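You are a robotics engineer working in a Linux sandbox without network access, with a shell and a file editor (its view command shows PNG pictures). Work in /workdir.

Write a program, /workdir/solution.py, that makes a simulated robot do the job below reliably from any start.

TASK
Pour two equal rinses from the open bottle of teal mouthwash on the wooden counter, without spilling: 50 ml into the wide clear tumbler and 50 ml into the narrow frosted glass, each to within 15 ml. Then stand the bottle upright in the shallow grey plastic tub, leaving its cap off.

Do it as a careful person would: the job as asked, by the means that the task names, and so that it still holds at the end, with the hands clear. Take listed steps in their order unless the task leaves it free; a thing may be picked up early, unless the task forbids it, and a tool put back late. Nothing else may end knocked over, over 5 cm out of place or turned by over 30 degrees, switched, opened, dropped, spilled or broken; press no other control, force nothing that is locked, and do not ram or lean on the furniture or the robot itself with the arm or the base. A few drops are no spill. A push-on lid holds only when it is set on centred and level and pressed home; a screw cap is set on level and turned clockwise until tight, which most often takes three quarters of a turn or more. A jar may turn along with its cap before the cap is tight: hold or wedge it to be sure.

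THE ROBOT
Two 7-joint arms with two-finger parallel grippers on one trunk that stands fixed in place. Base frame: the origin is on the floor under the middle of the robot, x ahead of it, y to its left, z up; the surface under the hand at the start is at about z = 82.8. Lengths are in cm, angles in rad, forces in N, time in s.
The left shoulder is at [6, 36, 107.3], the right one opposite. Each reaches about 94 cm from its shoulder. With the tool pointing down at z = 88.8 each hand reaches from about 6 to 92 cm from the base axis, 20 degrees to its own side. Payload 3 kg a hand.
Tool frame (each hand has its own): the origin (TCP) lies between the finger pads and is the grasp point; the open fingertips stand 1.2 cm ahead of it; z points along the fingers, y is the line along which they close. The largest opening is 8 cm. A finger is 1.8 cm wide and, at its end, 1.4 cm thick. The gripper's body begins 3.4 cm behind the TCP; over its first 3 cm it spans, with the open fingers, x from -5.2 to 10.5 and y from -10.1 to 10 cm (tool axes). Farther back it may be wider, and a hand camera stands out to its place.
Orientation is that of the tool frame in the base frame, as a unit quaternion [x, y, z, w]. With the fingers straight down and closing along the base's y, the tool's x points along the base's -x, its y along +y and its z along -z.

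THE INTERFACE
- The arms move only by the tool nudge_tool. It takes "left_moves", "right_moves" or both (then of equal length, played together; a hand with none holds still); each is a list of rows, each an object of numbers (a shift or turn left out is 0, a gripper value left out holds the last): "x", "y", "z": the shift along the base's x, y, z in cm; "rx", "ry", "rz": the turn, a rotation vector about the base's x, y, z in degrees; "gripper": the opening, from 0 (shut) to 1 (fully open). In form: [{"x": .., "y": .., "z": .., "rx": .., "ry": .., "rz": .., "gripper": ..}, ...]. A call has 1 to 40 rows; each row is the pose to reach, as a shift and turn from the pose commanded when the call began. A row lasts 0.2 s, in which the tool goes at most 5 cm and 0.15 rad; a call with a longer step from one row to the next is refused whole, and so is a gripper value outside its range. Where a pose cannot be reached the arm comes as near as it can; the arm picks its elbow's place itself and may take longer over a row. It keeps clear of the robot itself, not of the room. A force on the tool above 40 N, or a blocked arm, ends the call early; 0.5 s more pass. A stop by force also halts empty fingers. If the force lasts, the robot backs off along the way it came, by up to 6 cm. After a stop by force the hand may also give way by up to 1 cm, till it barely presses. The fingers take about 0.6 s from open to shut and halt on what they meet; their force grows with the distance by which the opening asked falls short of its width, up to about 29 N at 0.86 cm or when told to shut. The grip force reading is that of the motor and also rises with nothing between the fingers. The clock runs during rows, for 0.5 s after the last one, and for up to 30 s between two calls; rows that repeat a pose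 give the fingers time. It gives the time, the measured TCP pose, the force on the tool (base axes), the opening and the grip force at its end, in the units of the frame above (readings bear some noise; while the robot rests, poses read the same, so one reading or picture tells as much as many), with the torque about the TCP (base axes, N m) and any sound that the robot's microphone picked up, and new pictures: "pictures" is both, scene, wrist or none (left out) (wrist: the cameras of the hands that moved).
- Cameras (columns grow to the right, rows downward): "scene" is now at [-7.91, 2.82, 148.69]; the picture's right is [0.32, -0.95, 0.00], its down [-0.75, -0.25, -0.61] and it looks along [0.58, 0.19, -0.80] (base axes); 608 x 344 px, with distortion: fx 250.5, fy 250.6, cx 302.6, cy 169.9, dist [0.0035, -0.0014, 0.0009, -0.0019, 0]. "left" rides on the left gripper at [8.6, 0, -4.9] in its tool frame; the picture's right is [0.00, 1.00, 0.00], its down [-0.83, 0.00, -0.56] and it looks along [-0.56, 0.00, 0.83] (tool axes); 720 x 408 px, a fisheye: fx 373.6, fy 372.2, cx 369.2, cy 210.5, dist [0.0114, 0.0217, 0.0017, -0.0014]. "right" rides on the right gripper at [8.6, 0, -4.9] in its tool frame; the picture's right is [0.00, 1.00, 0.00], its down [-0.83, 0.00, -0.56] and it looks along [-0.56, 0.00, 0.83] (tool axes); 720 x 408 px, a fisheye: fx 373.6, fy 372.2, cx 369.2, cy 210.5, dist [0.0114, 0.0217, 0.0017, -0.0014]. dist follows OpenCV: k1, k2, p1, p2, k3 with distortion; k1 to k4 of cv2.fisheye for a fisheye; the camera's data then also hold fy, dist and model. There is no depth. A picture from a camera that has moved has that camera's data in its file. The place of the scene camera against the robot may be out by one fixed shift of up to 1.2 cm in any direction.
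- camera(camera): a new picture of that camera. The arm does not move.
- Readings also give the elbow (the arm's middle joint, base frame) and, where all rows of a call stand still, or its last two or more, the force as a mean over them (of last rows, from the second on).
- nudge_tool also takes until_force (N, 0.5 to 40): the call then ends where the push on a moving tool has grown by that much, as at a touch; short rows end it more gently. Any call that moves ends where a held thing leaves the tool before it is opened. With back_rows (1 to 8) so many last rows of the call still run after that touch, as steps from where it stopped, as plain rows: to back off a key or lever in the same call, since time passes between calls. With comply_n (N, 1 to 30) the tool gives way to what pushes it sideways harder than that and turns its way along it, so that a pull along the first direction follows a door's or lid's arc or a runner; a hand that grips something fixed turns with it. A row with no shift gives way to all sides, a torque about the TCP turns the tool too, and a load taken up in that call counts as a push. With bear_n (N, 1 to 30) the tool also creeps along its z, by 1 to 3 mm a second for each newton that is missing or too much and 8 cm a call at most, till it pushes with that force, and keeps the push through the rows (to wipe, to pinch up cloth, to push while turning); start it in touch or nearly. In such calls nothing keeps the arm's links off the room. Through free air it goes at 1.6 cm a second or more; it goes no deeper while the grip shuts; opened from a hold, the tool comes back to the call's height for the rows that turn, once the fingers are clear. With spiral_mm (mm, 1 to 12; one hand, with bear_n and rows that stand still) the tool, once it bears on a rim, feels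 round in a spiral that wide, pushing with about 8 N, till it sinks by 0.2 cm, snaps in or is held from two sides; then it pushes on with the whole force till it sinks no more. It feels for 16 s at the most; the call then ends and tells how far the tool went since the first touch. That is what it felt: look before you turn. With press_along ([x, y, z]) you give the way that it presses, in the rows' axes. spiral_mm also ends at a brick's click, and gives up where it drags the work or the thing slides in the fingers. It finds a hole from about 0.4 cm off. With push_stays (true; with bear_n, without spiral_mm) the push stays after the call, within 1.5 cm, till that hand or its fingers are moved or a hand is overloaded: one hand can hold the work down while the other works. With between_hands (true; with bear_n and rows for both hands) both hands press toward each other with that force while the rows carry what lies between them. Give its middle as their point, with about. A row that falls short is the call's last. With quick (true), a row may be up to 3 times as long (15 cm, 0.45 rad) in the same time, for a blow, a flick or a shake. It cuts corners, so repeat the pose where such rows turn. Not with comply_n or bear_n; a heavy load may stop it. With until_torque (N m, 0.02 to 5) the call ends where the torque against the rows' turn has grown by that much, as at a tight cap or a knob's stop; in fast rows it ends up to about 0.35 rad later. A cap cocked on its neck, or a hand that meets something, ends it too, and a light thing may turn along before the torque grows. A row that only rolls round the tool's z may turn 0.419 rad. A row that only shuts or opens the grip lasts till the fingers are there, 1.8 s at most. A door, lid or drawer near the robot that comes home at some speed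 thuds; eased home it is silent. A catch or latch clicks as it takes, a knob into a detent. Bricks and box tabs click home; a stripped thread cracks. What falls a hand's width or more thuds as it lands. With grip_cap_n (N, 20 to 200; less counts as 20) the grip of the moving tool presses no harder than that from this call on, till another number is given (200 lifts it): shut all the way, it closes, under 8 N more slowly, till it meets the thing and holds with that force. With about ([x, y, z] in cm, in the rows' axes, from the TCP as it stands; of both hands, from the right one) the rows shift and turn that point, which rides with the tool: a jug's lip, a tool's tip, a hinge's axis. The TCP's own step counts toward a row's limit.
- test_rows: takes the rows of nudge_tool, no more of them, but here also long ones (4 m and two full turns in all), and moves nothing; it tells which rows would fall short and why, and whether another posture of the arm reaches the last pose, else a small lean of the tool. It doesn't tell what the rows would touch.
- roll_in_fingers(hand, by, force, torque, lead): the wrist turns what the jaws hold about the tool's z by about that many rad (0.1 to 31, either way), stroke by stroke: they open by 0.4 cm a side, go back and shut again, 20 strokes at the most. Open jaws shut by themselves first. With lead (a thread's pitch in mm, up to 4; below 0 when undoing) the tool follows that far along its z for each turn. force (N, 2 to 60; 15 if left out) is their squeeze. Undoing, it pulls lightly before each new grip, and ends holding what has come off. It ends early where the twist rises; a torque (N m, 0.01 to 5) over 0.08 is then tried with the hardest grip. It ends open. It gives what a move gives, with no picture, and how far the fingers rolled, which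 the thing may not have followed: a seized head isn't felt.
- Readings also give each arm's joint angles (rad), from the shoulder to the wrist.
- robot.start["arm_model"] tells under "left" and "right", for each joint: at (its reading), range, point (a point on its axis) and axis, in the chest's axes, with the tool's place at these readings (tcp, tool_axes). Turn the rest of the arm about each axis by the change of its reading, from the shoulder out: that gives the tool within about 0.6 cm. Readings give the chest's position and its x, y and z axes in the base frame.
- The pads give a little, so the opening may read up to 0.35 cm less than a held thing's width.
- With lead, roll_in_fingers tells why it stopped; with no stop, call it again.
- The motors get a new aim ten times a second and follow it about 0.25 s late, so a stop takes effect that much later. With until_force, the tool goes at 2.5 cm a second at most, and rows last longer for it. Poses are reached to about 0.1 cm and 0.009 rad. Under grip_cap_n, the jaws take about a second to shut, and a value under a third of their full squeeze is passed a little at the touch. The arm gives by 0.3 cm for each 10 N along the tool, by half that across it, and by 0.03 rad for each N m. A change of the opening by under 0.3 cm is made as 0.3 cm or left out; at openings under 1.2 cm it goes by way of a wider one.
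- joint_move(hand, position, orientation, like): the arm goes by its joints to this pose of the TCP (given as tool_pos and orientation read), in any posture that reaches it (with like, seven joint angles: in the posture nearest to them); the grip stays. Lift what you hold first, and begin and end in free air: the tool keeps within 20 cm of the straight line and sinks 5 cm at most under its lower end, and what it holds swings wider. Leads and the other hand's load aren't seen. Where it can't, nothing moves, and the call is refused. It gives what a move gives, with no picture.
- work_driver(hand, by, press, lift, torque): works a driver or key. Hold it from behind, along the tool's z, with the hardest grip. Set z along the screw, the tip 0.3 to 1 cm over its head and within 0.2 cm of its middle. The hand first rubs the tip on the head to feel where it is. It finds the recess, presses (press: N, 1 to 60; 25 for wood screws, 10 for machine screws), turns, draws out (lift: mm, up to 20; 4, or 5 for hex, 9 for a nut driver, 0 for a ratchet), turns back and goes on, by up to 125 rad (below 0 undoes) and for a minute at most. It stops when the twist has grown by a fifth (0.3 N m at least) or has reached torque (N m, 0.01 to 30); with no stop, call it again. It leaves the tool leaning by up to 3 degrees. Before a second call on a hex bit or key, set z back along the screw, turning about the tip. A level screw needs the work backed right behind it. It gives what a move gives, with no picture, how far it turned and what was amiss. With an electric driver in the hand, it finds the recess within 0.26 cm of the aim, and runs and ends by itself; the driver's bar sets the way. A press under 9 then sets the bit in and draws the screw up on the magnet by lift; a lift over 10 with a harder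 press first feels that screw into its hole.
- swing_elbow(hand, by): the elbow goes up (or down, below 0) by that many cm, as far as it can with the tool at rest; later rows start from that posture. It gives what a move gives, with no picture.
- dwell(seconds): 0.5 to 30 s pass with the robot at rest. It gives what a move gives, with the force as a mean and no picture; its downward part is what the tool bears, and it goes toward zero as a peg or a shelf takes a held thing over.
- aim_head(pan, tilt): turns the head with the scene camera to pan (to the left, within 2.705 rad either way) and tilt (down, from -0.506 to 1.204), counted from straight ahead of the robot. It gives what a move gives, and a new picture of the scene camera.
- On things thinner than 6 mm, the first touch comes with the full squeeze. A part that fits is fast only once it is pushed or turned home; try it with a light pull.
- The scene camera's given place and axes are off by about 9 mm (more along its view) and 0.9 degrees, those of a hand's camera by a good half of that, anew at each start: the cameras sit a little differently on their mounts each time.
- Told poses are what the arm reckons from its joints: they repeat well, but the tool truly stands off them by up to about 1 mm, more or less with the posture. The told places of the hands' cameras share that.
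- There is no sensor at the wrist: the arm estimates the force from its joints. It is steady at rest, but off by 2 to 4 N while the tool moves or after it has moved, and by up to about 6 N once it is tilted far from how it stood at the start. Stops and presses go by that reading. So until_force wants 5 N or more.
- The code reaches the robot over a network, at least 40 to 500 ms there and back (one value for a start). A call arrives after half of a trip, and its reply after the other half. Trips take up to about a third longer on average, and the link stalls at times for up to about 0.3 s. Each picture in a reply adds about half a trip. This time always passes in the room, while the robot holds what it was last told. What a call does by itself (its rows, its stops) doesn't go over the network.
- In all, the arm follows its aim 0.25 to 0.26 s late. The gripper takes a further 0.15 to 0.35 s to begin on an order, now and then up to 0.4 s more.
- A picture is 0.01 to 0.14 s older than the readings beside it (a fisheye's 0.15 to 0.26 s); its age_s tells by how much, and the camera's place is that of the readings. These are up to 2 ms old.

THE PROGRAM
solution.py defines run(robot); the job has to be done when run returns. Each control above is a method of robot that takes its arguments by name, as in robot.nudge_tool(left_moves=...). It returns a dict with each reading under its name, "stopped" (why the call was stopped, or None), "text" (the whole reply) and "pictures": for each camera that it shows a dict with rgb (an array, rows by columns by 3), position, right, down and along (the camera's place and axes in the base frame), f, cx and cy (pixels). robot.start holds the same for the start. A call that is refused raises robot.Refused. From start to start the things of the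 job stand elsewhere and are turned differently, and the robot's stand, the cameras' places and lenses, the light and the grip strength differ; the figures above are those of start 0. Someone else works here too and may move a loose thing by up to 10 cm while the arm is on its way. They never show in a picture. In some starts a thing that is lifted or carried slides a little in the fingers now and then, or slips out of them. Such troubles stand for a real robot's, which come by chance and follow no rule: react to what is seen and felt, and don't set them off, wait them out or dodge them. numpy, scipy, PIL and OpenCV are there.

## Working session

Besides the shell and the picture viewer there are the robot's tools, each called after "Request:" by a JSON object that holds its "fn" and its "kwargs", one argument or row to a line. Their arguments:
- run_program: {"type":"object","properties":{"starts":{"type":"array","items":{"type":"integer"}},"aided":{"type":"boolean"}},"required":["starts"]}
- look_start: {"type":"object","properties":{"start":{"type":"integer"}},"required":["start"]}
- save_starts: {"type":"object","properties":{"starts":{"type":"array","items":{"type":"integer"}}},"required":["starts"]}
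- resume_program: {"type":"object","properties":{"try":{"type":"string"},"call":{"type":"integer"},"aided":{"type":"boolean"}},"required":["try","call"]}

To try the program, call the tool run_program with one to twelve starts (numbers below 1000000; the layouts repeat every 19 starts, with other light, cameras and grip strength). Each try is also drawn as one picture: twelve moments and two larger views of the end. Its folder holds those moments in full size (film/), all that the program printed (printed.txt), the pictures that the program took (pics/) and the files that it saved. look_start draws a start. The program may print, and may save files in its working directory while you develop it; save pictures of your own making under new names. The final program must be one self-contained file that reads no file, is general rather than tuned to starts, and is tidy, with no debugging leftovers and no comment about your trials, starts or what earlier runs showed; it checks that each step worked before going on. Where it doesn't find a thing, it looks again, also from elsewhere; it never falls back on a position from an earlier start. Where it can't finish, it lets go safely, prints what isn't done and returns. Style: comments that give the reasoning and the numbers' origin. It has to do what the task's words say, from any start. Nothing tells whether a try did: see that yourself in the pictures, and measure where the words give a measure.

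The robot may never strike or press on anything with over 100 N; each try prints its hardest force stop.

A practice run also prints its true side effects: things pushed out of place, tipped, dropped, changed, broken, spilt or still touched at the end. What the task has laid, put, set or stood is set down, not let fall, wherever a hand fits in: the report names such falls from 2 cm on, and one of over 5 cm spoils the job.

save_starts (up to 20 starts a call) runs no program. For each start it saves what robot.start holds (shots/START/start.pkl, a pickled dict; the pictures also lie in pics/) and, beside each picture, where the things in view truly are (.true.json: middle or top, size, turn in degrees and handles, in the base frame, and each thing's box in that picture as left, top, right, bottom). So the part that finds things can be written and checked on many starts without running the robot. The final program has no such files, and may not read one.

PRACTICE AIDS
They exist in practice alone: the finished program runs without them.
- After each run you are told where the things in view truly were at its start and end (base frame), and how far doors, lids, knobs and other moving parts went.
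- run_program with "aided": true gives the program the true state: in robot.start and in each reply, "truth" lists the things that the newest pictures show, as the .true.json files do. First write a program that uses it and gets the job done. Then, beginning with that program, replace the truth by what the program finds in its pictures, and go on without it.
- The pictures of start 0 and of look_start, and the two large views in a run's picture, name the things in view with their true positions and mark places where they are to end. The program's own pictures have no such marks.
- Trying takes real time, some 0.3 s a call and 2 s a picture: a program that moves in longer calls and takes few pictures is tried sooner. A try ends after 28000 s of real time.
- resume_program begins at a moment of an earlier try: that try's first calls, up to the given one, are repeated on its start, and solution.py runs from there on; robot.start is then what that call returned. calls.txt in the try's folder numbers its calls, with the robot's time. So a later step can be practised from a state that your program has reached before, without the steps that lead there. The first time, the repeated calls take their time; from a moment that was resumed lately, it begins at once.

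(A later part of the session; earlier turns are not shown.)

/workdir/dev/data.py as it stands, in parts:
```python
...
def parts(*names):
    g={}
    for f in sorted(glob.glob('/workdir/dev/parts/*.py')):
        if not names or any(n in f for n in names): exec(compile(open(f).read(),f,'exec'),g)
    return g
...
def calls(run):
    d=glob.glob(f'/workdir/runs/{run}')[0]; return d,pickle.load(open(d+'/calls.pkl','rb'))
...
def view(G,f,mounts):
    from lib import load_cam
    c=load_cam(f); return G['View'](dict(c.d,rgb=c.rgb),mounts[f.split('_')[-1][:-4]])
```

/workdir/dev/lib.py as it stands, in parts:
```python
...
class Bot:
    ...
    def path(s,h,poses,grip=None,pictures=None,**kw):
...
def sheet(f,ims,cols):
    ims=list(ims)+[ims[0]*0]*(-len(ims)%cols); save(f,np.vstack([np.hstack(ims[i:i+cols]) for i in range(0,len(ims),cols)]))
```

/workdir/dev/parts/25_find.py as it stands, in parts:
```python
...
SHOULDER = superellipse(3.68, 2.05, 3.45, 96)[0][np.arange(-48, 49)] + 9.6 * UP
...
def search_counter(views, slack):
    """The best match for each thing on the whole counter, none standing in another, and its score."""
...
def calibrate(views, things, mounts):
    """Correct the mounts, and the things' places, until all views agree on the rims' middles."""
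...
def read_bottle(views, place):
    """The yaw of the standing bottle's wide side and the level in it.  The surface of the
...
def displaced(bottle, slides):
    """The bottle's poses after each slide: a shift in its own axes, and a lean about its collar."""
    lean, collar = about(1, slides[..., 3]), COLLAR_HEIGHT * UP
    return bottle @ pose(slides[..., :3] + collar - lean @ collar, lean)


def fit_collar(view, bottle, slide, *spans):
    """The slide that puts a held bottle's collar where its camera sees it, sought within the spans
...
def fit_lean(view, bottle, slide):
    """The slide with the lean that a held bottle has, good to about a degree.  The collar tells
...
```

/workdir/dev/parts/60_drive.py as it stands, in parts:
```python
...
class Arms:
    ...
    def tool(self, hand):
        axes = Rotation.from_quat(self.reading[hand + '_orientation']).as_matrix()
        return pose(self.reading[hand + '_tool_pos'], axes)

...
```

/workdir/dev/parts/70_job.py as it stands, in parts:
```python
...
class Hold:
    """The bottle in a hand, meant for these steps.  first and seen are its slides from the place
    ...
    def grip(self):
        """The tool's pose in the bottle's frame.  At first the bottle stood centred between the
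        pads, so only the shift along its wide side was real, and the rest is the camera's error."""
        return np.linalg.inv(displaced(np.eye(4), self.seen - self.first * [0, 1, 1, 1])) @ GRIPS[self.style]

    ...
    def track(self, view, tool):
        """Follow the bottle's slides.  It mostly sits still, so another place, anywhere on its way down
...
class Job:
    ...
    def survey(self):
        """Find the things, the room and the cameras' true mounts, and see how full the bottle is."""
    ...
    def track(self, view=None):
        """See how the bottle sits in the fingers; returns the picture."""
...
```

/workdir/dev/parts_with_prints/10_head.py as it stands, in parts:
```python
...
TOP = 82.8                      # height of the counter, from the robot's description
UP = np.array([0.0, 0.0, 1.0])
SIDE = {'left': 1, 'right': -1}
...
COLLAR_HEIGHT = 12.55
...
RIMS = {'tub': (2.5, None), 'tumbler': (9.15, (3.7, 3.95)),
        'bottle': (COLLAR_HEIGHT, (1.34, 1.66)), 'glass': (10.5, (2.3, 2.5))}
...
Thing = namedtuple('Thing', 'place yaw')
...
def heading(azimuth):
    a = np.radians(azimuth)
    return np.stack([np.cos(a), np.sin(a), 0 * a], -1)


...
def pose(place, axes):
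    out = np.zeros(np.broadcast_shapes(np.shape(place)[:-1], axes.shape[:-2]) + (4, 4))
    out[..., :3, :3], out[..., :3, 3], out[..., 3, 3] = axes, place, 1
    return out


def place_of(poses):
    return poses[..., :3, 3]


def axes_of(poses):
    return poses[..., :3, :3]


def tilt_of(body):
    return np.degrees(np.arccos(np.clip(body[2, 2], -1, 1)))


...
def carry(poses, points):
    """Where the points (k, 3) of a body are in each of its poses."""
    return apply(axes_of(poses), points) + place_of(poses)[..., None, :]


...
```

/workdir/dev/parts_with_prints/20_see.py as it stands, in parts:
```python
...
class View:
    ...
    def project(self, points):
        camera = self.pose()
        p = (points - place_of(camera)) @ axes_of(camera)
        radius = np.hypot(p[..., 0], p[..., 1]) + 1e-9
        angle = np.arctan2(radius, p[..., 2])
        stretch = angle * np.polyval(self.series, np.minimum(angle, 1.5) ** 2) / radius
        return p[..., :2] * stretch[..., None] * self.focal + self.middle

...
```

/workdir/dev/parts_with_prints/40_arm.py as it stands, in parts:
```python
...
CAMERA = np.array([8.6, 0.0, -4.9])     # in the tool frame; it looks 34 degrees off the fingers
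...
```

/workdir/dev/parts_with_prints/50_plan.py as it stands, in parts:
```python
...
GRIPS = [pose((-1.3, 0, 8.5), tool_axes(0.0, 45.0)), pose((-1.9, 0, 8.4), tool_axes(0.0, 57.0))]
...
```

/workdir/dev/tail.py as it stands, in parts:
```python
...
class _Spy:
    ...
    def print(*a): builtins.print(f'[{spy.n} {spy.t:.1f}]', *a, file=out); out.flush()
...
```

View /workdir/runs/014_start1907/film.png

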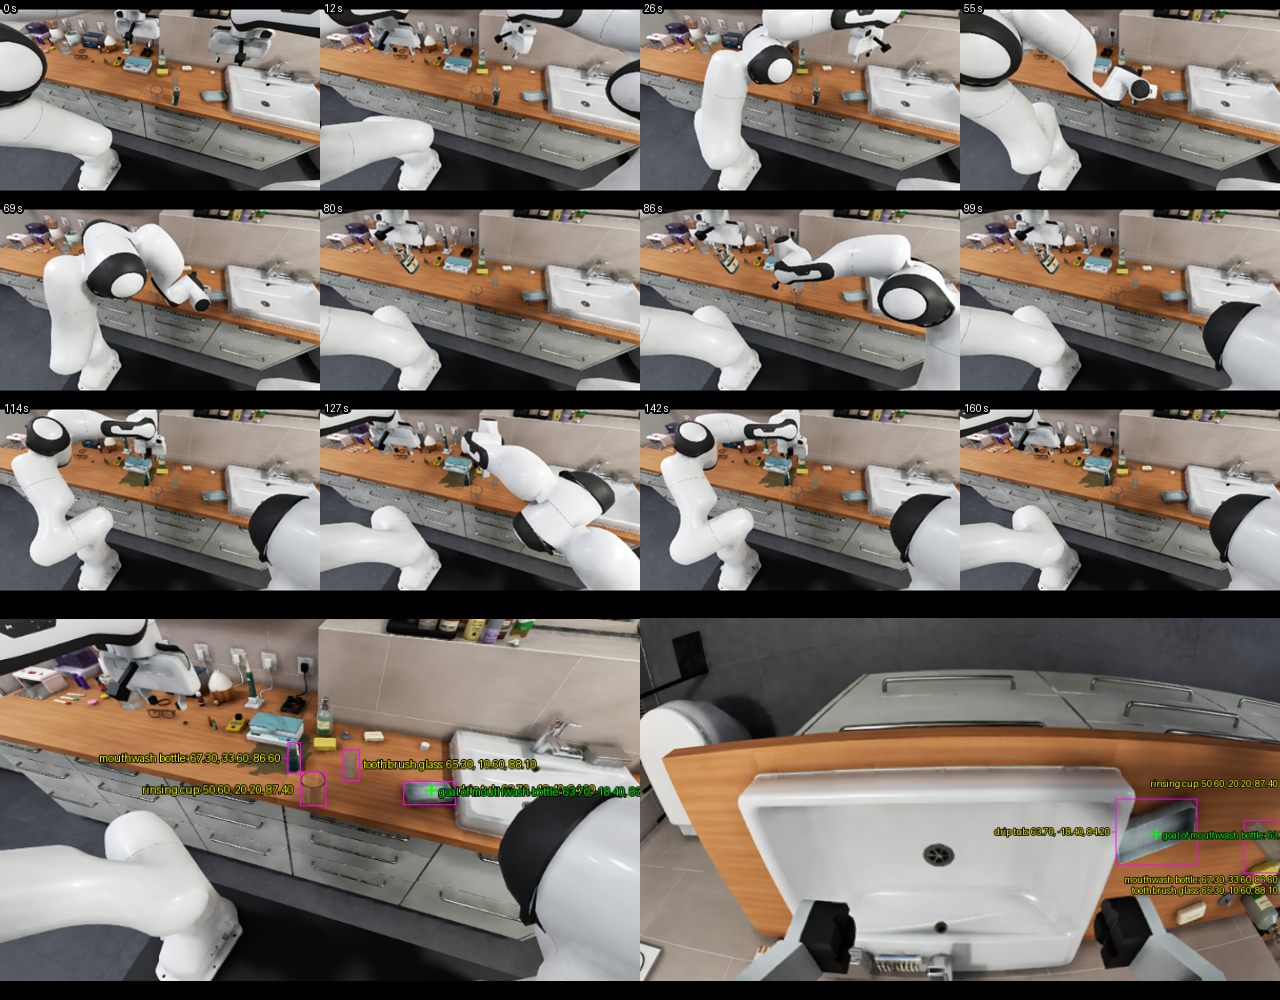

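```bash
cd /workdir/dev; cat mont.py | head -20; P=../runs/014_start1907/pics; python mont.py /tmp/m.png 3 0.8 $P/029_left.png $P/032_left.png $P/035_left.png $P/038_left.png $P/040_left.png $P/043_left.png $P/045_left.png $P/047_left.png $P/066_left.png; for n in 029 032 035 038 040 043 045 047 066; do python -c "
import json;d=json.load(open('$P/${n}_left.json'));print('$n',[round(x,2) for x in d['position']],[round(x,2) for x in d['along']])"; done
```

```text
import sys
from PIL import Image, ImageDraw
out=sys.argv[1]; cols=int(sys.argv[2]); sc=float(sys.argv[3]); fs=sys.argv[4:]
ims=[Image.open(f).convert('RGB') for f in fs]
w=int(max(i.size[0] for i in ims)*sc); h=int(max(i.size[1] for i in ims)*sc)
W=Image.new('RGB',(w*cols,h*((len(ims)+cols-1)//cols)))
for j,(i,f) in enumerate(zip(ims,fs)):
    i=i.resize((int(i.size[0]*sc),int(i.size[1]*sc)),Image.LANCZOS); ImageDraw.Draw(i).text((3,3),f.split('/')[-1],fill=(0,255,0))
    W.paste(i,((j%cols)*w,(j//cols)*h))
W.save(out)
029 [49.47, 7.19, 108.08] [0.18, 0.03, -0.98]
032 [52.97, 7.58, 100.73] [0.18, 0.03, -0.98]
035 [52.95, 7.65, 113.7] [0.18, 0.03, -0.98]
038 [57.66, -0.01, 116.12] [0.43, 0.12, -0.9]
040 [57.29, -0.24, 106.88] [0.46, 0.13, -0.88]
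043 [56.87, -0.2, 104.01] [0.5, 0.13, -0.86]
045 [56.86, -0.2, 103.98] [0.5, 0.13, -0.86]
047 [56.91, -0.13, 103.99] [0.5, 0.13, -0.86]
066 [31.63, 52.11, 127.44] [0.24, -0.0, -0.97]
```

View /tmp/m.png

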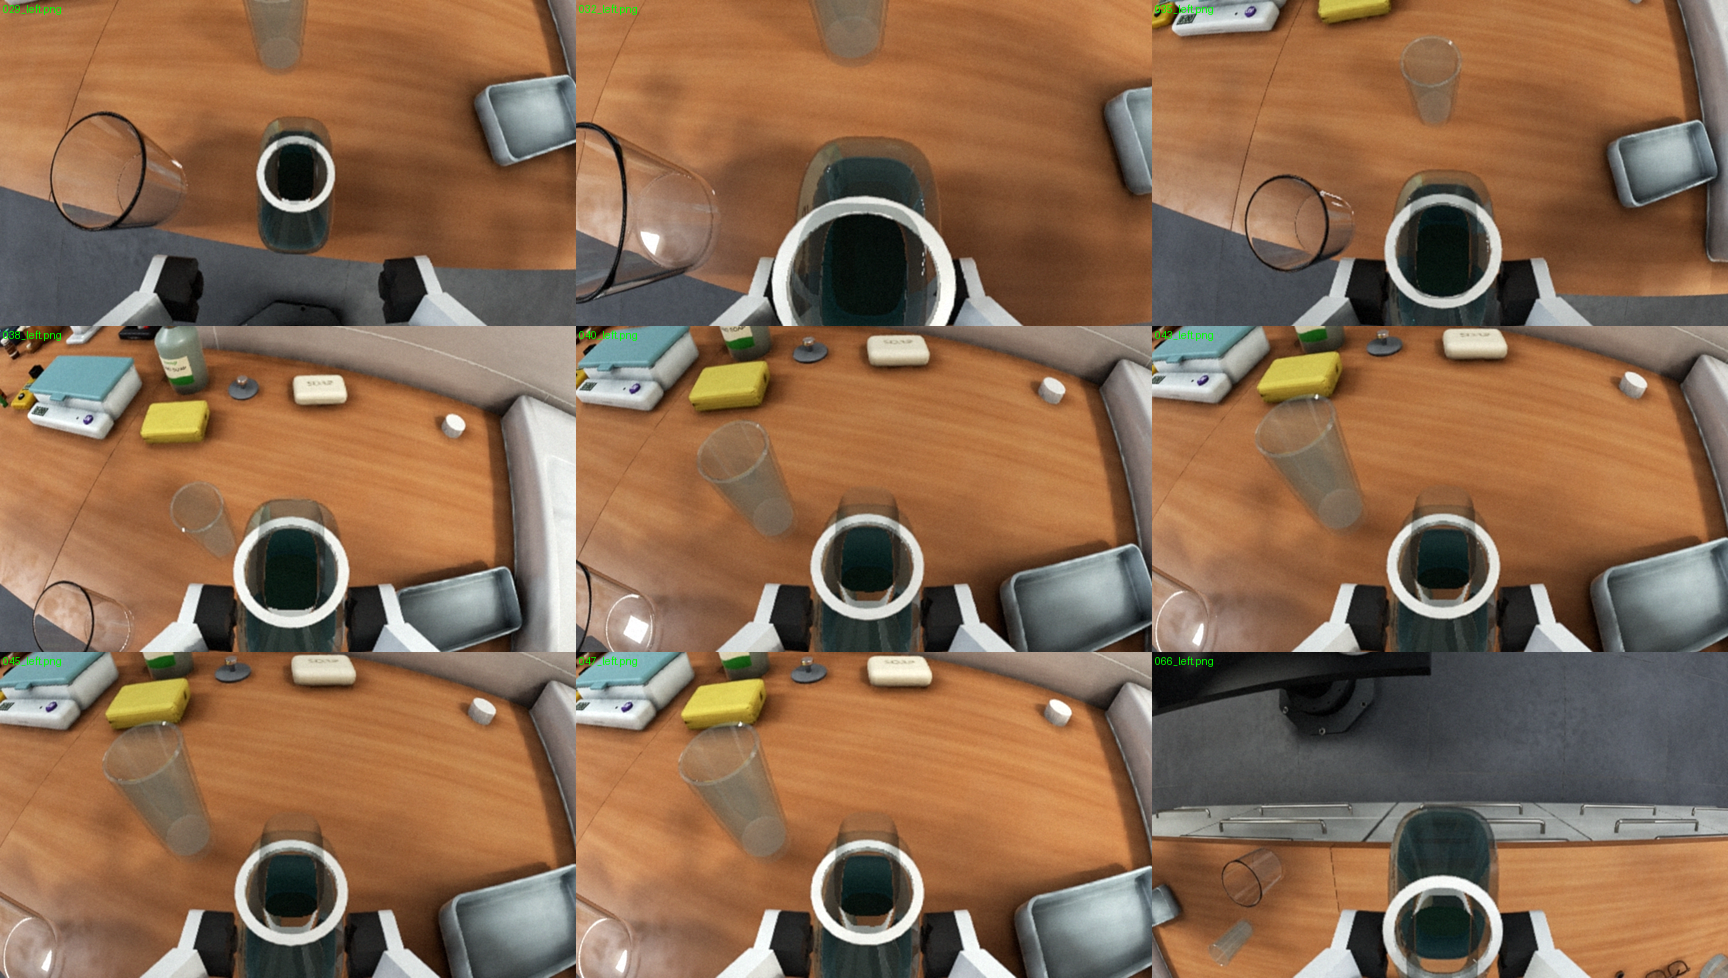

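```bash
cd /workdir/dev; cat > clean.py <<'EOF'
# helpers for runs of the clean build (no calls.pkl)
from data import *
from lib import *
import os
G=parts(); globals().update(G)
CAMAX=np.array([[0,1,0],[-.829,0,-.559],[-.559,0,.829]]).T
def files(run): return sorted(f for f in glob.glob(f'/workdir/runs/{run}/pics/*.png') if 'scene' not in f)
def tool_of(v):
    R=Rotation.from_matrix(axes_of(v.told)@CAMAX.T).as_matrix(); return pose(place_of(v.told)-R@CAMERA,R)
def survey_of(run):
    c=f'/workdir/runs/{run}/survey.pkl'
    if not os.path.exists(c):
        m={h:np.zeros(6) for h in SIDE}; V=[view(G,f,m) for f in files(run)[:10]]
        calibrate(V,search_counter(V,1.2)[0],m); T,_=search_counter(V,.3); calibrate(V,T,m)
        pickle.dump((m,{k:tuple(t) for k,t in T.items()},read_bottle(V,T['bottle'].place)),open(c,'wb'))
    m,T,b=pickle.load(open(c,'rb')); return m,{k:Thing(*t) for k,t in T.items()},b
EOF
cat > t55.py <<'EOF'
from clean import *
run='014_start1907'; m,T,b=survey_of(run); print(m,b); ims=[]; H=None
for n in (32,35,38,40,43,45,47,66):
    f=f'/workdir/runs/{run}/pics/{n:03d}_left.png'; v=view(G,f,m); tool=tool_of(v); B0=tool@np.linalg.inv(GRIPS[0])
    if H is None: s,sc=fit_collar(v,B0,np.zeros(4),(-.9,.9),(-.3,.3),(-.4,.7)); H=Hold('left',0,[],fit_lean(v,B0,s))
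    else: H.track(v,tool)
    B=tool@np.linalg.inv(H.grip()); w,sc=fit_collar(v,B0,np.r_[H.first[:3],H.seen[3]],(-1.2,2.7),(-.3,.3),(-4.5,.45))
    print(n,(H.seen-H.first).round(2),'tilt',round(tilt_of(B),1),'foot',(place_of(B)-TOP*UP).round(2),'wide',(w-H.first).round(2),round(sc,2),'tcp in bottle',place_of(H.grip()).round(2))
    im=cv2.imread(f)[...,::-1].copy(); D=displaced(B0,H.seen)
    for pts in [heading(np.arange(0,360,15))*r+COLLAR_HEIGHT*UP for r in RIMS['bottle'][1]]+[SHOULDER[::2]]:
        for p in v.project(carry(D,pts)): cv2.circle(im,tuple(p.round().astype(int).tolist()),1,(0,255,0),-1)
    ims.append(cv2.resize(im[140:,230:510],None,fx=1.6,fy=1.6))
sheet('/tmp/m.png',ims,4)
EOF
python t55.py
```

```text
{'left': array([ 0.08234484,  0.25633617, -0.12849255,  0.66985055,  0.52760564,
       -0.27709895]), 'right': array([ 0.00875138,  0.33597024, -0.33678731, -0.21198968,  0.30427373,
        0.44013648])} (np.float64(7.613907612712584), 7.394551984084207)
32 [0. 0. 0. 0.] tilt 0.3 foot [51.55  7.41 -0.11] wide [-0.    0.    0.01  0.  ] 1.1 tcp in bottle [-1.27  0.    8.5 ]
35 [ 0.63 -0.04 -2.52 16.  ] tilt 16.3 foot [48.71  7.02 10.85] wide [ 0.51 -0.05 -3.11 16.  ] 1.1 tcp in bottle [-1.4   0.04 10.55]
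38 [ 0.5  -0.06 -2.37 16.5 ] tilt 1.2 foot [58.66  0.18 12.96] wide [ 0.65 -0.05 -3.26 16.5 ] 0.97 tcp in bottle [-1.23  0.06 10.44]
40 [ 6.60e-01  1.00e-02 -2.73e+00  2.00e+01] tilt 2.6 foot [58.47  0.2   3.49] wide [ 0.82 -0.05 -3.47 20.  ] 0.96 tcp in bottle [-1.360e+00 -1.000e-02  1.065e+01]
43 [ 0.68 -0.04 -2.6  21.25] tilt 1.4 foot [58.64  0.19  0.83] wide [ 0.85 -0.05 -3.47 21.25] 0.97 tcp in bottle [-1.29  0.04 10.49]
45 [ 0.68 -0.05 -2.59 21.  ] tilt 1.0 foot [58.74  0.23  0.81] wide [ 0.83 -0.05 -3.46 21.  ] 0.97 tcp in bottle [-1.3   0.05 10.49]
47 [ 0.68 -0.06 -2.57 21.25] tilt 1.1 foot [58.8   0.23  0.85] wide [ 0.84 -0.04 -3.47 21.25] 0.98 tcp in bottle [-1.28  0.06 10.46]
66 [-0.33 -0.04 -2.95 21.75] tilt 46.7 foot [45.84 52.09 29.08] wide [-0.34 -0.04 -2.97 21.75] 0.94 tcp in bottle [-0.47  0.04 11.18]
```

View /tmp/m.png

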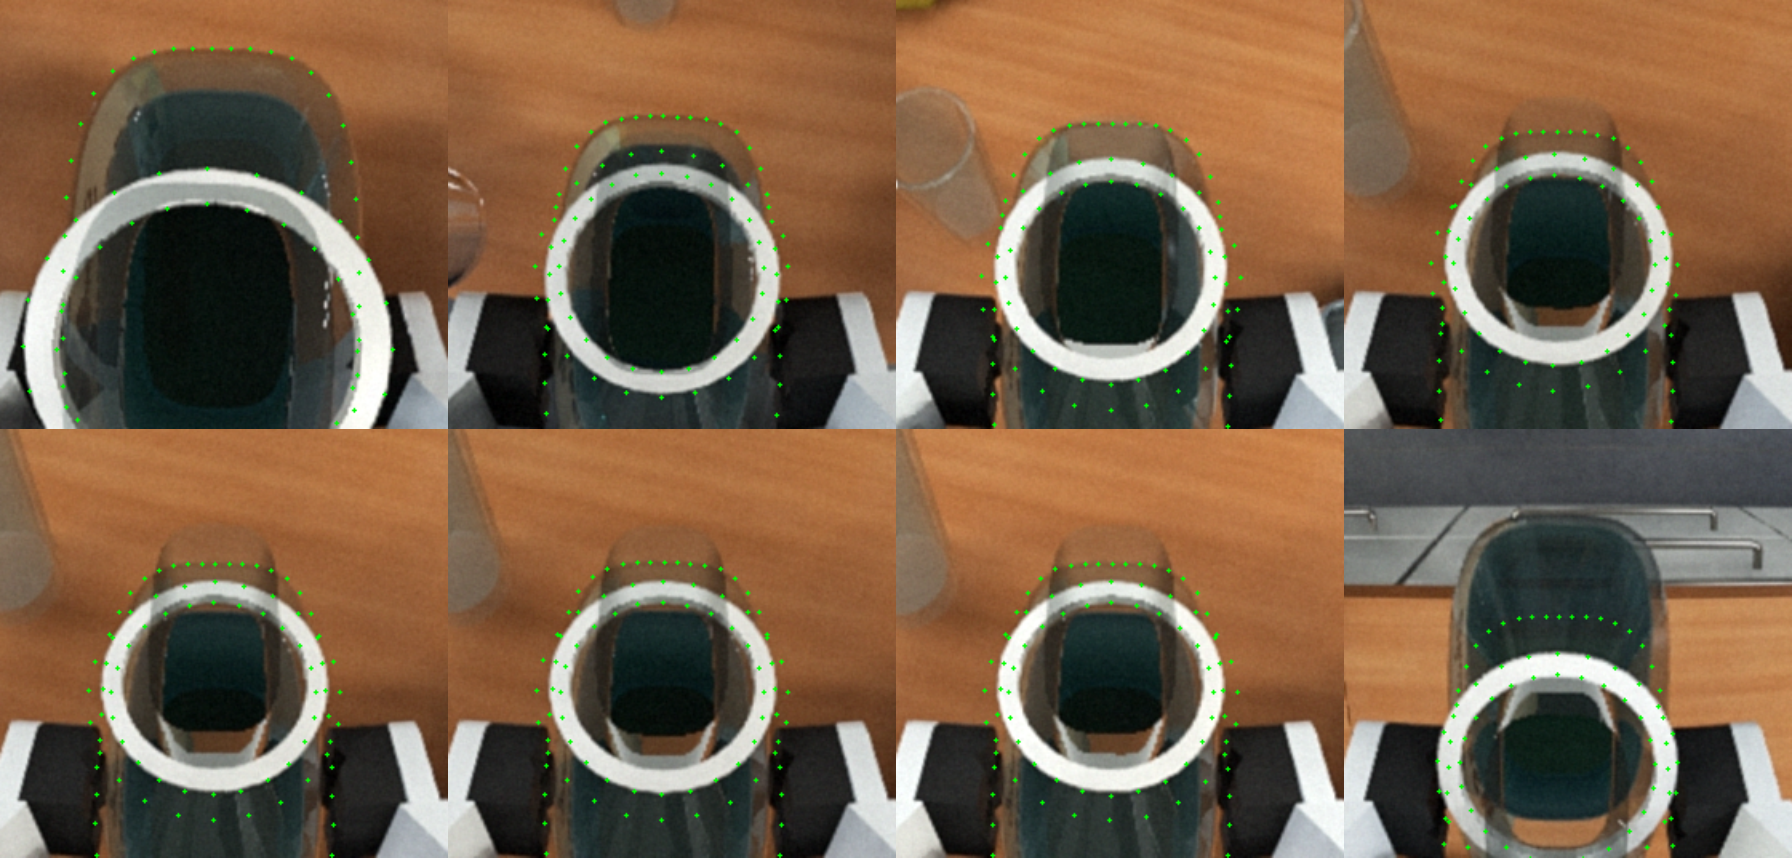

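```bash
cd /workdir/dev; wc -l parts/*.py; cat parts/10_head.py parts/40_arm.py
```

```text
  196 parts/10_head.py
  136 parts/20_see.py
  200 parts/25_find.py
   57 parts/30_room.py
  169 parts/40_arm.py
  129 parts/50_plan.py
   82 parts/60_drive.py
  496 parts/70_job.py
 1465 total
"""Pour 50 ml of mouthwash into each of two glasses, then stand the bottle in the tub.

Both hand cameras first survey the counter; the rims that they see also correct the
cameras' mounts.  One hand then takes the flask by its flat faces and tips it forward in
small steps while the other hand's camera reads the level in the glass.  Where one grip or
one arm cannot do the next step, the bottle is stood on free wood and taken anew.

Lengths are in cm, volumes in ml, angles in degrees unless a name or comment says rad.
A pose is a 4 x 4 matrix; most functions take whole arrays of them.
"""
import itertools
from collections import Counter, namedtuple

import cv2
import numpy as np
from scipy import ndimage, optimize
from scipy.spatial.transform import Rotation

TOP = 82.8                      # height of the counter, from the robot's description
UP = np.array([0.0, 0.0, 1.0])
SIDE = {'left': 1, 'right': -1}
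OTHER = {'left': 'right', 'right': 'left'}
COUNTER = (30, -55), (108, 45)  # the part of the counter that the hands can work on
RINSE = 50.0

# Sizes of the things, measured in rectified close-ups.  Heights count from the counter.
# The flask's section is a superellipse of power 4; the rows are (height, half width), and
# its half thickness is FLASK_FLAT times its half width.  A round white collar rings the neck.
FLASK = np.array([(0.0, 3.6), (0.3, 3.8), (9.6, 3.8), (10.4, 3.55), (12.4, 1.4), (14.6, 1.4)])
FLASK_FLAT = 4.2 / 7.6
FLASK_WALL, FLASK_FLOOR = 0.12, 0.2
FLASK_SECTION = 27.3            # of its hollow, in square cm
COLLAR_HEIGHT = 12.55
TUB_FLOOR = 0.4
# Each thing as an obstacle: half length, half width, radius of its corners, height.
SOLIDS = {'tub': (8.0, 4.0, 1.0, 2.8), 'tumbler': (4.0, 4.0, 4.0, 9.2),
          'bottle': (3.8, 2.1, 1.5, 14.6), 'glass': (2.5, 2.5, 2.5, 10.5)}
# What is looked for in pictures: the height of each thing's rim and the radii of its edges.
RIMS = {'tub': (2.5, None), 'tumbler': (9.15, (3.7, 3.95)),
        'bottle': (COLLAR_HEIGHT, (1.34, 1.66)), 'glass': (10.5, (2.3, 2.5))}
# The hollow of each glass: height of its floor, radius there, growth of the radius per cm.
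HOLLOWS = {'tumbler': (1.0, 3.28, 0.05), 'glass': (0.7, 1.92, 0.038)}

Thing = namedtuple('Thing', 'place yaw')


class Unfinished(Exception):
    """The job cannot go on; the text says why."""


class Setback(Exception):
    """A step did not go as planned and has to be planned anew; the text says what was noticed."""


class Missing(Setback):
    """The named thing is not where it was."""

    def __init__(self, name, where='where it was'):
        super().__init__(f'the {name} is not {where}')
        self.name = name


# ---------------------------------------------------------------------------- geometry

def norm(v):
    return np.linalg.norm(v, axis=-1)


def unit(v):
    return v / (norm(v)[..., None] + 1e-12)


def dot(a, b):
    return (a * b).sum(-1)


def across(v, axis):
    """The part of v at right angles to the axis."""
    return v - axis * dot(v, axis)[..., None]


def heading(azimuth):
    a = np.radians(azimuth)
    return np.stack([np.cos(a), np.sin(a), 0 * a], -1)


def azimuth_of(v):
    return np.degrees(np.arctan2(v[..., 1], v[..., 0]))


def wrap(angle, period=360.0):
    return (angle + period / 2) % period - period / 2


def grid(*values):
    """All combinations of the values, as one flat array for each."""
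    return [v.ravel() for v in np.meshgrid(*(np.array(v, float) for v in values), indexing='ij')]


def turn(vector):
    """Rotation matrices of rotation vectors."""
    v = np.asarray(vector, float)
    return Rotation.from_rotvec(v.reshape(-1, 3), degrees=True).as_matrix().reshape(v.shape + (3,))


def turn_of(matrix):
    return Rotation.from_matrix(matrix).as_rotvec(degrees=True)


def about(axis, angle):
    """Rotation matrices about the y (1) or z (2) axis."""
    return turn(np.multiply.outer(angle, np.eye(3)[axis]))


def apply(matrix, points):
    """Turn the points (k, 3) by each of the matrices (..., 3, 3)."""
    return points @ np.swapaxes(matrix, -1, -2)


def pose(place, axes):
    out = np.zeros(np.broadcast_shapes(np.shape(place)[:-1], axes.shape[:-2]) + (4, 4))
    out[..., :3, :3], out[..., :3, 3], out[..., 3, 3] = axes, place, 1
    return out


def place_of(poses):
    return poses[..., :3, 3]


def axes_of(poses):
    return poses[..., :3, :3]


def tilt_of(body):
    return np.degrees(np.arccos(np.clip(body[2, 2], -1, 1)))


def shifted(poses, by):
    return pose(place_of(poses) + by, axes_of(poses))


def carry(poses, points):
    """Where the points (k, 3) of a body are in each of its poses."""
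    return apply(axes_of(poses), points) + place_of(poses)[..., None, :]


def standing(thing):
    return pose(thing.place, about(2, thing.yaw))


def tool_axes(azimuth, pitch):
    """Fingers that point to this azimuth, by pitch below the level, the camera over or ahead of them."""
    return about(2, azimuth) @ about(1, pitch) @ np.array([[0, 0, 1], [0, -1, 0], [1, 0, 0.0]])


def descend(misfit, first, steps, fine):
    """The nearest minimum of a function that has no usable slope."""
    simplex = np.array(first, float) + np.vstack([np.zeros(len(steps)), np.diag(steps)])
    options = dict(initial_simplex=simplex, xatol=fine, fatol=np.inf)
    return optimize.minimize(misfit, simplex[0], method='Nelder-Mead', options=options).x


def superellipse(half_x, half_y, power, count):
    """Points on such an outline in the plane z = 0, about evenly spaced, and their normals."""
    d = heading(np.arange(count) * 360.0 / count) * [half_x, half_y, 0]
    points = d / ((np.abs(d[:, :2] / [half_x, half_y]) ** power).sum(1) ** (1 / power))[:, None]
    normals = np.sign(points) * np.abs(points) ** (power - 1) / np.array([half_x, half_y, 1]) ** power
    return points, unit(normals)


def flask_ring(height, count=24, inset=0.0):
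    half = np.interp(height, *FLASK.T)
    return superellipse(half - inset, half * FLASK_FLAT - inset, 4, count)[0] + height * UP


def rim_outline(name, yaw=0.0):
    """Points on the edges of a thing's rim, about its middle, and their normals."""
    if name == 'tub':
        # A rounded rectangle, with a wall of 0.3 cm; the long side lies along yaw.
        edges = [superellipse(*(np.array(SOLIDS[name][:2]) - wall), 9, 200) for wall in (0.05, 0.35)]
    else:
        edges = [superellipse(r, r, 2, 96) for r in RIMS[name][1]]
    return tuple(apply(about(2, yaw), np.vstack(part)) for part in zip(*edges))


def corner(a, b):
    """Distance from a body, given the distances from two of its faces that meet at right angles."""
    return np.hypot(np.maximum(a, 0), np.maximum(b, 0)) + np.minimum(np.maximum(a, b), 0)


def gap_to(name, thing, points):
    """Distance of the points from a standing thing; below 0 inside it."""
    length, width, rounding, height = SOLIDS[name]
    local = np.abs((points - thing.place) @ about(2, thing.yaw))
    beside = corner(local[..., 0] - length + rounding, local[..., 1] - width + rounding) - rounding
    return corner(beside, points[..., 2] - TOP - height)


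# ---------------------------------------------------------------------------- hand and arm

CAMERA = np.array([8.6, 0.0, -4.9])     # in the tool frame; it looks 34 degrees off the fingers
DOWN = tool_axes(0.0, 90.0)
DOUBTFUL = 0.01                         # the ease of a pose that the arm may or may not reach


def hand_balls(opening):
    """Balls (x, y, z, radius) that fill the hand, in the tool frame: from the robot's
    description and from pictures that the one hand's camera took of the other."""
    balls = [(0, 0, -13.5, 4.8), (0, 0, -18, 5.0), (0, 0, -25, 5.2), (6.3, 0, -8.3, 1.6), (9.2, 0, -7.2, 1.7)]
    for s in (-1, 1):
        finger = s * (opening / 2 + 0.7)
        balls += [(x, finger, z, 0.72) for x in (-0.3, 0.3) for z in (0.5, -0.6)] + [(0, finger + s * 0.8, -2.3, 1.3)]
        balls += [(-4, s * 0.7, z, 1.4) for z in (-5.4, -7.4)]
        balls += [(x, s * y, z, 0.8) for x, z in ((9.3, -5.6), (10.3, -7.2), (8.2, -6.4)) for y in (0.5, 1.5)]
    for z, radius, count in ((-4.95, 1.5, 13), (-6.4, 2.1, 9), (-8.3, 2.7, 7)):
        balls += [(0, y, z, radius) for y in np.linspace(radius - 10.2, 10.2 - radius, count)]
    return np.array(balls)


def held_balls(grip):
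    """Points on the bottle as balls in the tool frame.  grip is the tool's pose in the bottle's frame."""
    heights = np.r_[np.linspace(0, 9.6, 8), 10.4, 11.4, 12.4, 14.6]
    points = np.vstack([flask_ring(h, 12) for h in heights] + [heading(np.arange(0, 360, 45)) * 1.66 + 12.8 * UP])
    return np.column_stack([carry(np.linalg.inv(grip), points), np.zeros(len(points))])


def placed(balls, tools):
    centres = carry(tools, balls[:, :3])
    return np.concatenate([centres, np.broadcast_to(balls[:, 3:], centres.shape[:-1] + (1,))], -1)


def posture(hand, tools):
    """How the arm holds these poses, with its elbow up as its controller keeps it: how easily
    (1 with room to spare in all joints, 0 at a limit), the reading of joint 7 (rad), and balls
    that fill wrist, forearm and elbow.  The lengths are those of robot.start['arm_model']: the
    wrist's centre lies 20.7 cm behind the TCP and 8.8 cm off the tool's axis, upper arm and
    forearm are 32.7 and 39.3 cm long, and joint 5 is bent 0.21 rad against the forearm."""
    shoulder = np.array([6, 36 * SIDE[hand], 107.3])
    x, z = tools[..., :3, 0], tools[..., :3, 2]
    centre = place_of(tools) - 20.7 * z
    offset = unit(across(shoulder + 20 * UP - centre, z))
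    for _ in range(20):
        wrist = centre + 8.8 * offset
        reach = norm(wrist - shoulder)
        along = unit(wrist - shoulder)
        normal = unit(np.cross(UP, along))
        above = np.cross(along, normal)
        bend = np.arccos(np.clip((39.28 ** 2 + reach ** 2 - 32.66 ** 2) / (2 * 39.28 * reach), -1, 1))[..., None]
        axis5 = np.cos(bend + 0.21) * along - np.sin(bend + 0.21) * above
        wanted = unit(-across(axis5, z))
        offset = unit(0.5 * offset + wanted)
    elbow = wrist - 39.28 * (np.cos(bend) * along - np.sin(bend) * above)
    axis6 = np.cross(z, offset)
    q5 = np.arctan2(dot(np.cross(normal, axis6), axis5), dot(normal, axis6))
    q6 = np.arccos(np.clip(dot(axis5, z), -1, 1))
    q7 = wrap(0.785 - SIDE[hand] * np.arctan2(dot(np.cross(offset, x), z), dot(offset, x)), 2 * np.pi) - 0.785
    ease = np.min([(2.3 - np.abs(q5)) / 0.7, (q6 - 0.15) / 0.5, (3 - q6) / 0.4,
                   (2.76 - np.abs(q7 + 0.785)) / 0.4, 1 - 20 * norm(offset - wanted)], 0)
    # Joint 7 runs from -3.65 to 2.08.  With joint 6 near 0 the wrist is singular: a small swing
    # of the elbow then changes joints 5 and 7 a lot, and only the robot can tell if it will do.
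    singular = q6 < 0.4
    ease = np.min([np.where(singular, np.maximum(ease, DOUBTFUL), ease), (71 - reach) / 5, (reach - 27) / 8], 0)
    q7 = np.where(singular, np.nan, q7)
    inward = -SIDE[hand] * axis6        # the forearm's cover bulges to this side
    parts = [(wrist, 6.0), (wrist + 8 * inward, 5.3), (0.72 * wrist + 0.28 * elbow + 4 * inward, 6.7),
             (0.45 * wrist + 0.55 * elbow, 6.7), (0.2 * wrist + 0.8 * elbow, 7.0), (elbow, 8.0)]
    return ease, q7, np.stack([np.concatenate([p, np.full_like(bend, r)], -1) for p, r in parts], -2)


def gap_between(balls, others):
    """Distance of each of the balls from the nearest of the others (k, 4)."""
    a, b = balls[..., :3], others[:, :3]
    squares = dot(a, a)[..., None] - 2 * a @ b.T + dot(b, b)
    return (np.sqrt(np.maximum(squares, 0)) - others[:, 3]).min(-1) - balls[..., 3]


class Limb:
    """An arm with its fingers at an opening, and with the bottle in them if a grip is given."""

    def __init__(self, hand, opening, grip=None):
        self.hand, self.grip = hand, grip
        self.own = hand_balls(opening)
        self.load = np.zeros((0, 4)) if grip is None else held_balls(grip)

    def balls(self, tools):
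        """All that it takes up in these poses, as (k, 4), thinned out to one ball in 2 cm."""
        parts = [posture(self.hand, tools)[2], placed(self.own, tools), placed(self.load, tools)]
        balls = np.concatenate(parts, -2).reshape(-1, 4)
        return balls[np.unique((balls / 2).round(), axis=0, return_index=True)[1]] + [0, 0, 0, 0.5]

    def assess(self, room, paths, skip=(), others=None):
        """For each path (n, k, 4, 4), the least ease of the arm and its least gap to the room on
        the way.  The other arm's balls count as 4 cm thicker, since its posture is less sure."""
        ease, q7, arm = posture(self.hand, paths)
        ease = np.where((np.abs(np.diff(q7)) > 2).any(1), -1, ease.min(1))
        gap = np.full(len(paths), -1.0)
        able = ease > 0
        skip = tuple(skip) + (() if self.grip is None else ('bottle',))
        parts = [(np.concatenate([arm[able], placed(self.own, paths[able])], 2), skip),
                 (placed(self.load, paths[able]), skip + ('counter',))]
        gaps = [room.gap(balls[..., :3], unseen) - balls[..., 3] for balls, unseen in parts]
        if others is not None:
            gaps += [gap_between(balls, others) - 4 for balls, _ in parts]
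        gap[able] = np.concatenate(gaps, 2).min((1, 2), initial=np.inf)
        return ease, gap

    def rate(self, room, paths, skip=(), others=None, least=0.5):
        """A mark for each path: up to 2 for ease and 3 cm of room, -inf where it cannot be gone."""
        ease, gap = self.assess(room, paths, skip, others)
        mark = np.sqrt(np.clip(ease, 0, 1)) + np.sqrt(np.clip((gap - least) / 3, 0, 1)) - (ease <= DOUBTFUL)
        return np.where((ease > 0) & (gap > least), mark, -np.inf)


def yaw_and_lean(tool):
    """A tool's orientation as a lean (rotation vector) from straight down, then a turn about the vertical."""
    q = Rotation.from_matrix(axes_of(tool) @ DOWN.T).as_quat()
    yaw = np.degrees(2 * np.arctan2(q[2], q[3]))
    return yaw, turn_of(about(2, -yaw) @ axes_of(tool) @ DOWN.T)


def glide(a, b, step=4.5, spin=8.0, long_way=False):
    """Poses from a to b in steps of at most so many cm and degrees.  The lean changes evenly in
    the hand's own axes, so a bottle in it is never tipped farther than at a or b."""
    (yaw_a, lean_a), (yaw_b, lean_b) = yaw_and_lean(a), yaw_and_lean(b)
    swing = wrap(yaw_b - yaw_a)
    swing -= 360 * np.copysign(long_way, swing)
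    way = place_of(b) - place_of(a)
    count = int(np.ceil(max(norm(way) / step, 1.05 * np.hypot(swing, norm(lean_b - lean_a)) / spin, 1)))
    t = np.arange(1, count + 1)[:, None] / count
    return pose(place_of(a) + t * way, about(2, yaw_a + t[:, 0] * swing) @ turn(lean_a + t * (lean_b - lean_a)) @ DOWN)


def through(first, keys, **pace):
    return np.concatenate([glide(a, b, **pace) for a, b in zip([first, *keys], keys)])


def hover(hand, tool, height):
    """A pose over this one, with the fingers nearly down, in which the wrist can turn freely.
    At a pitch of 75 degrees a held bottle leans by 30 at most, far from where it would spill."""
    axes = tool_axes(yaw_and_lean(tool)[0], 75.0)
    inward = unit((np.array([6, 36 * SIDE[hand], 0]) - place_of(tool)) * [1, 1, 0])
    over = np.r_[place_of(tool)[:2], max(TOP + height, place_of(tool)[2])]
    options = pose(over + np.arange(0, 21, 4)[:, None] * inward, axes)
    return options[np.argmax(np.minimum(posture(hand, options)[0], 0.4))]


def routes(room, limb, a, b, others):
    """Paths through free air from a to b, the shortest first: two for each way round that the
    wrist may turn.  With the TCP 23 cm over the counter a held bottle clears the glasses by 3 cm."""
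    # An arm that has once been stretched straight does not bend back by itself.
    if posture(limb.hand, b)[0] <= 0:
        return []
    found = {False: [], True: []}
    for height, long_way in itertools.product((23, 29, 35), found):
        over_a, over_b = hover(limb.hand, a, height), hover(limb.hand, b, height)
        for start, end in itertools.product(([over_a], []), ([over_b], [])):
            leave, arrive = (start or [a])[0], (end or [b])[0]
            parts = [through(a, start)] if start else []
            parts += [glide(leave, arrive, long_way=long_way)] + ([glide(arrive, b)] if end else [])
            path = np.concatenate(parts)
            ease, gap = limb.assess(room, path[None, :max(len(path) - 1, 1)], others=others)
            if ease[0] > 0 and gap[0] > 0.5:
                found[long_way].append((len(path) + 12 * max(3 - gap[0], 0) + 40 * max(0.5 - ease[0], 0), path))
    best = [route for some in found.values() for route in sorted(some, key=lambda f: f[0])[:2]]
    return [path for _, path in sorted(best, key=lambda f: f[0])]
```

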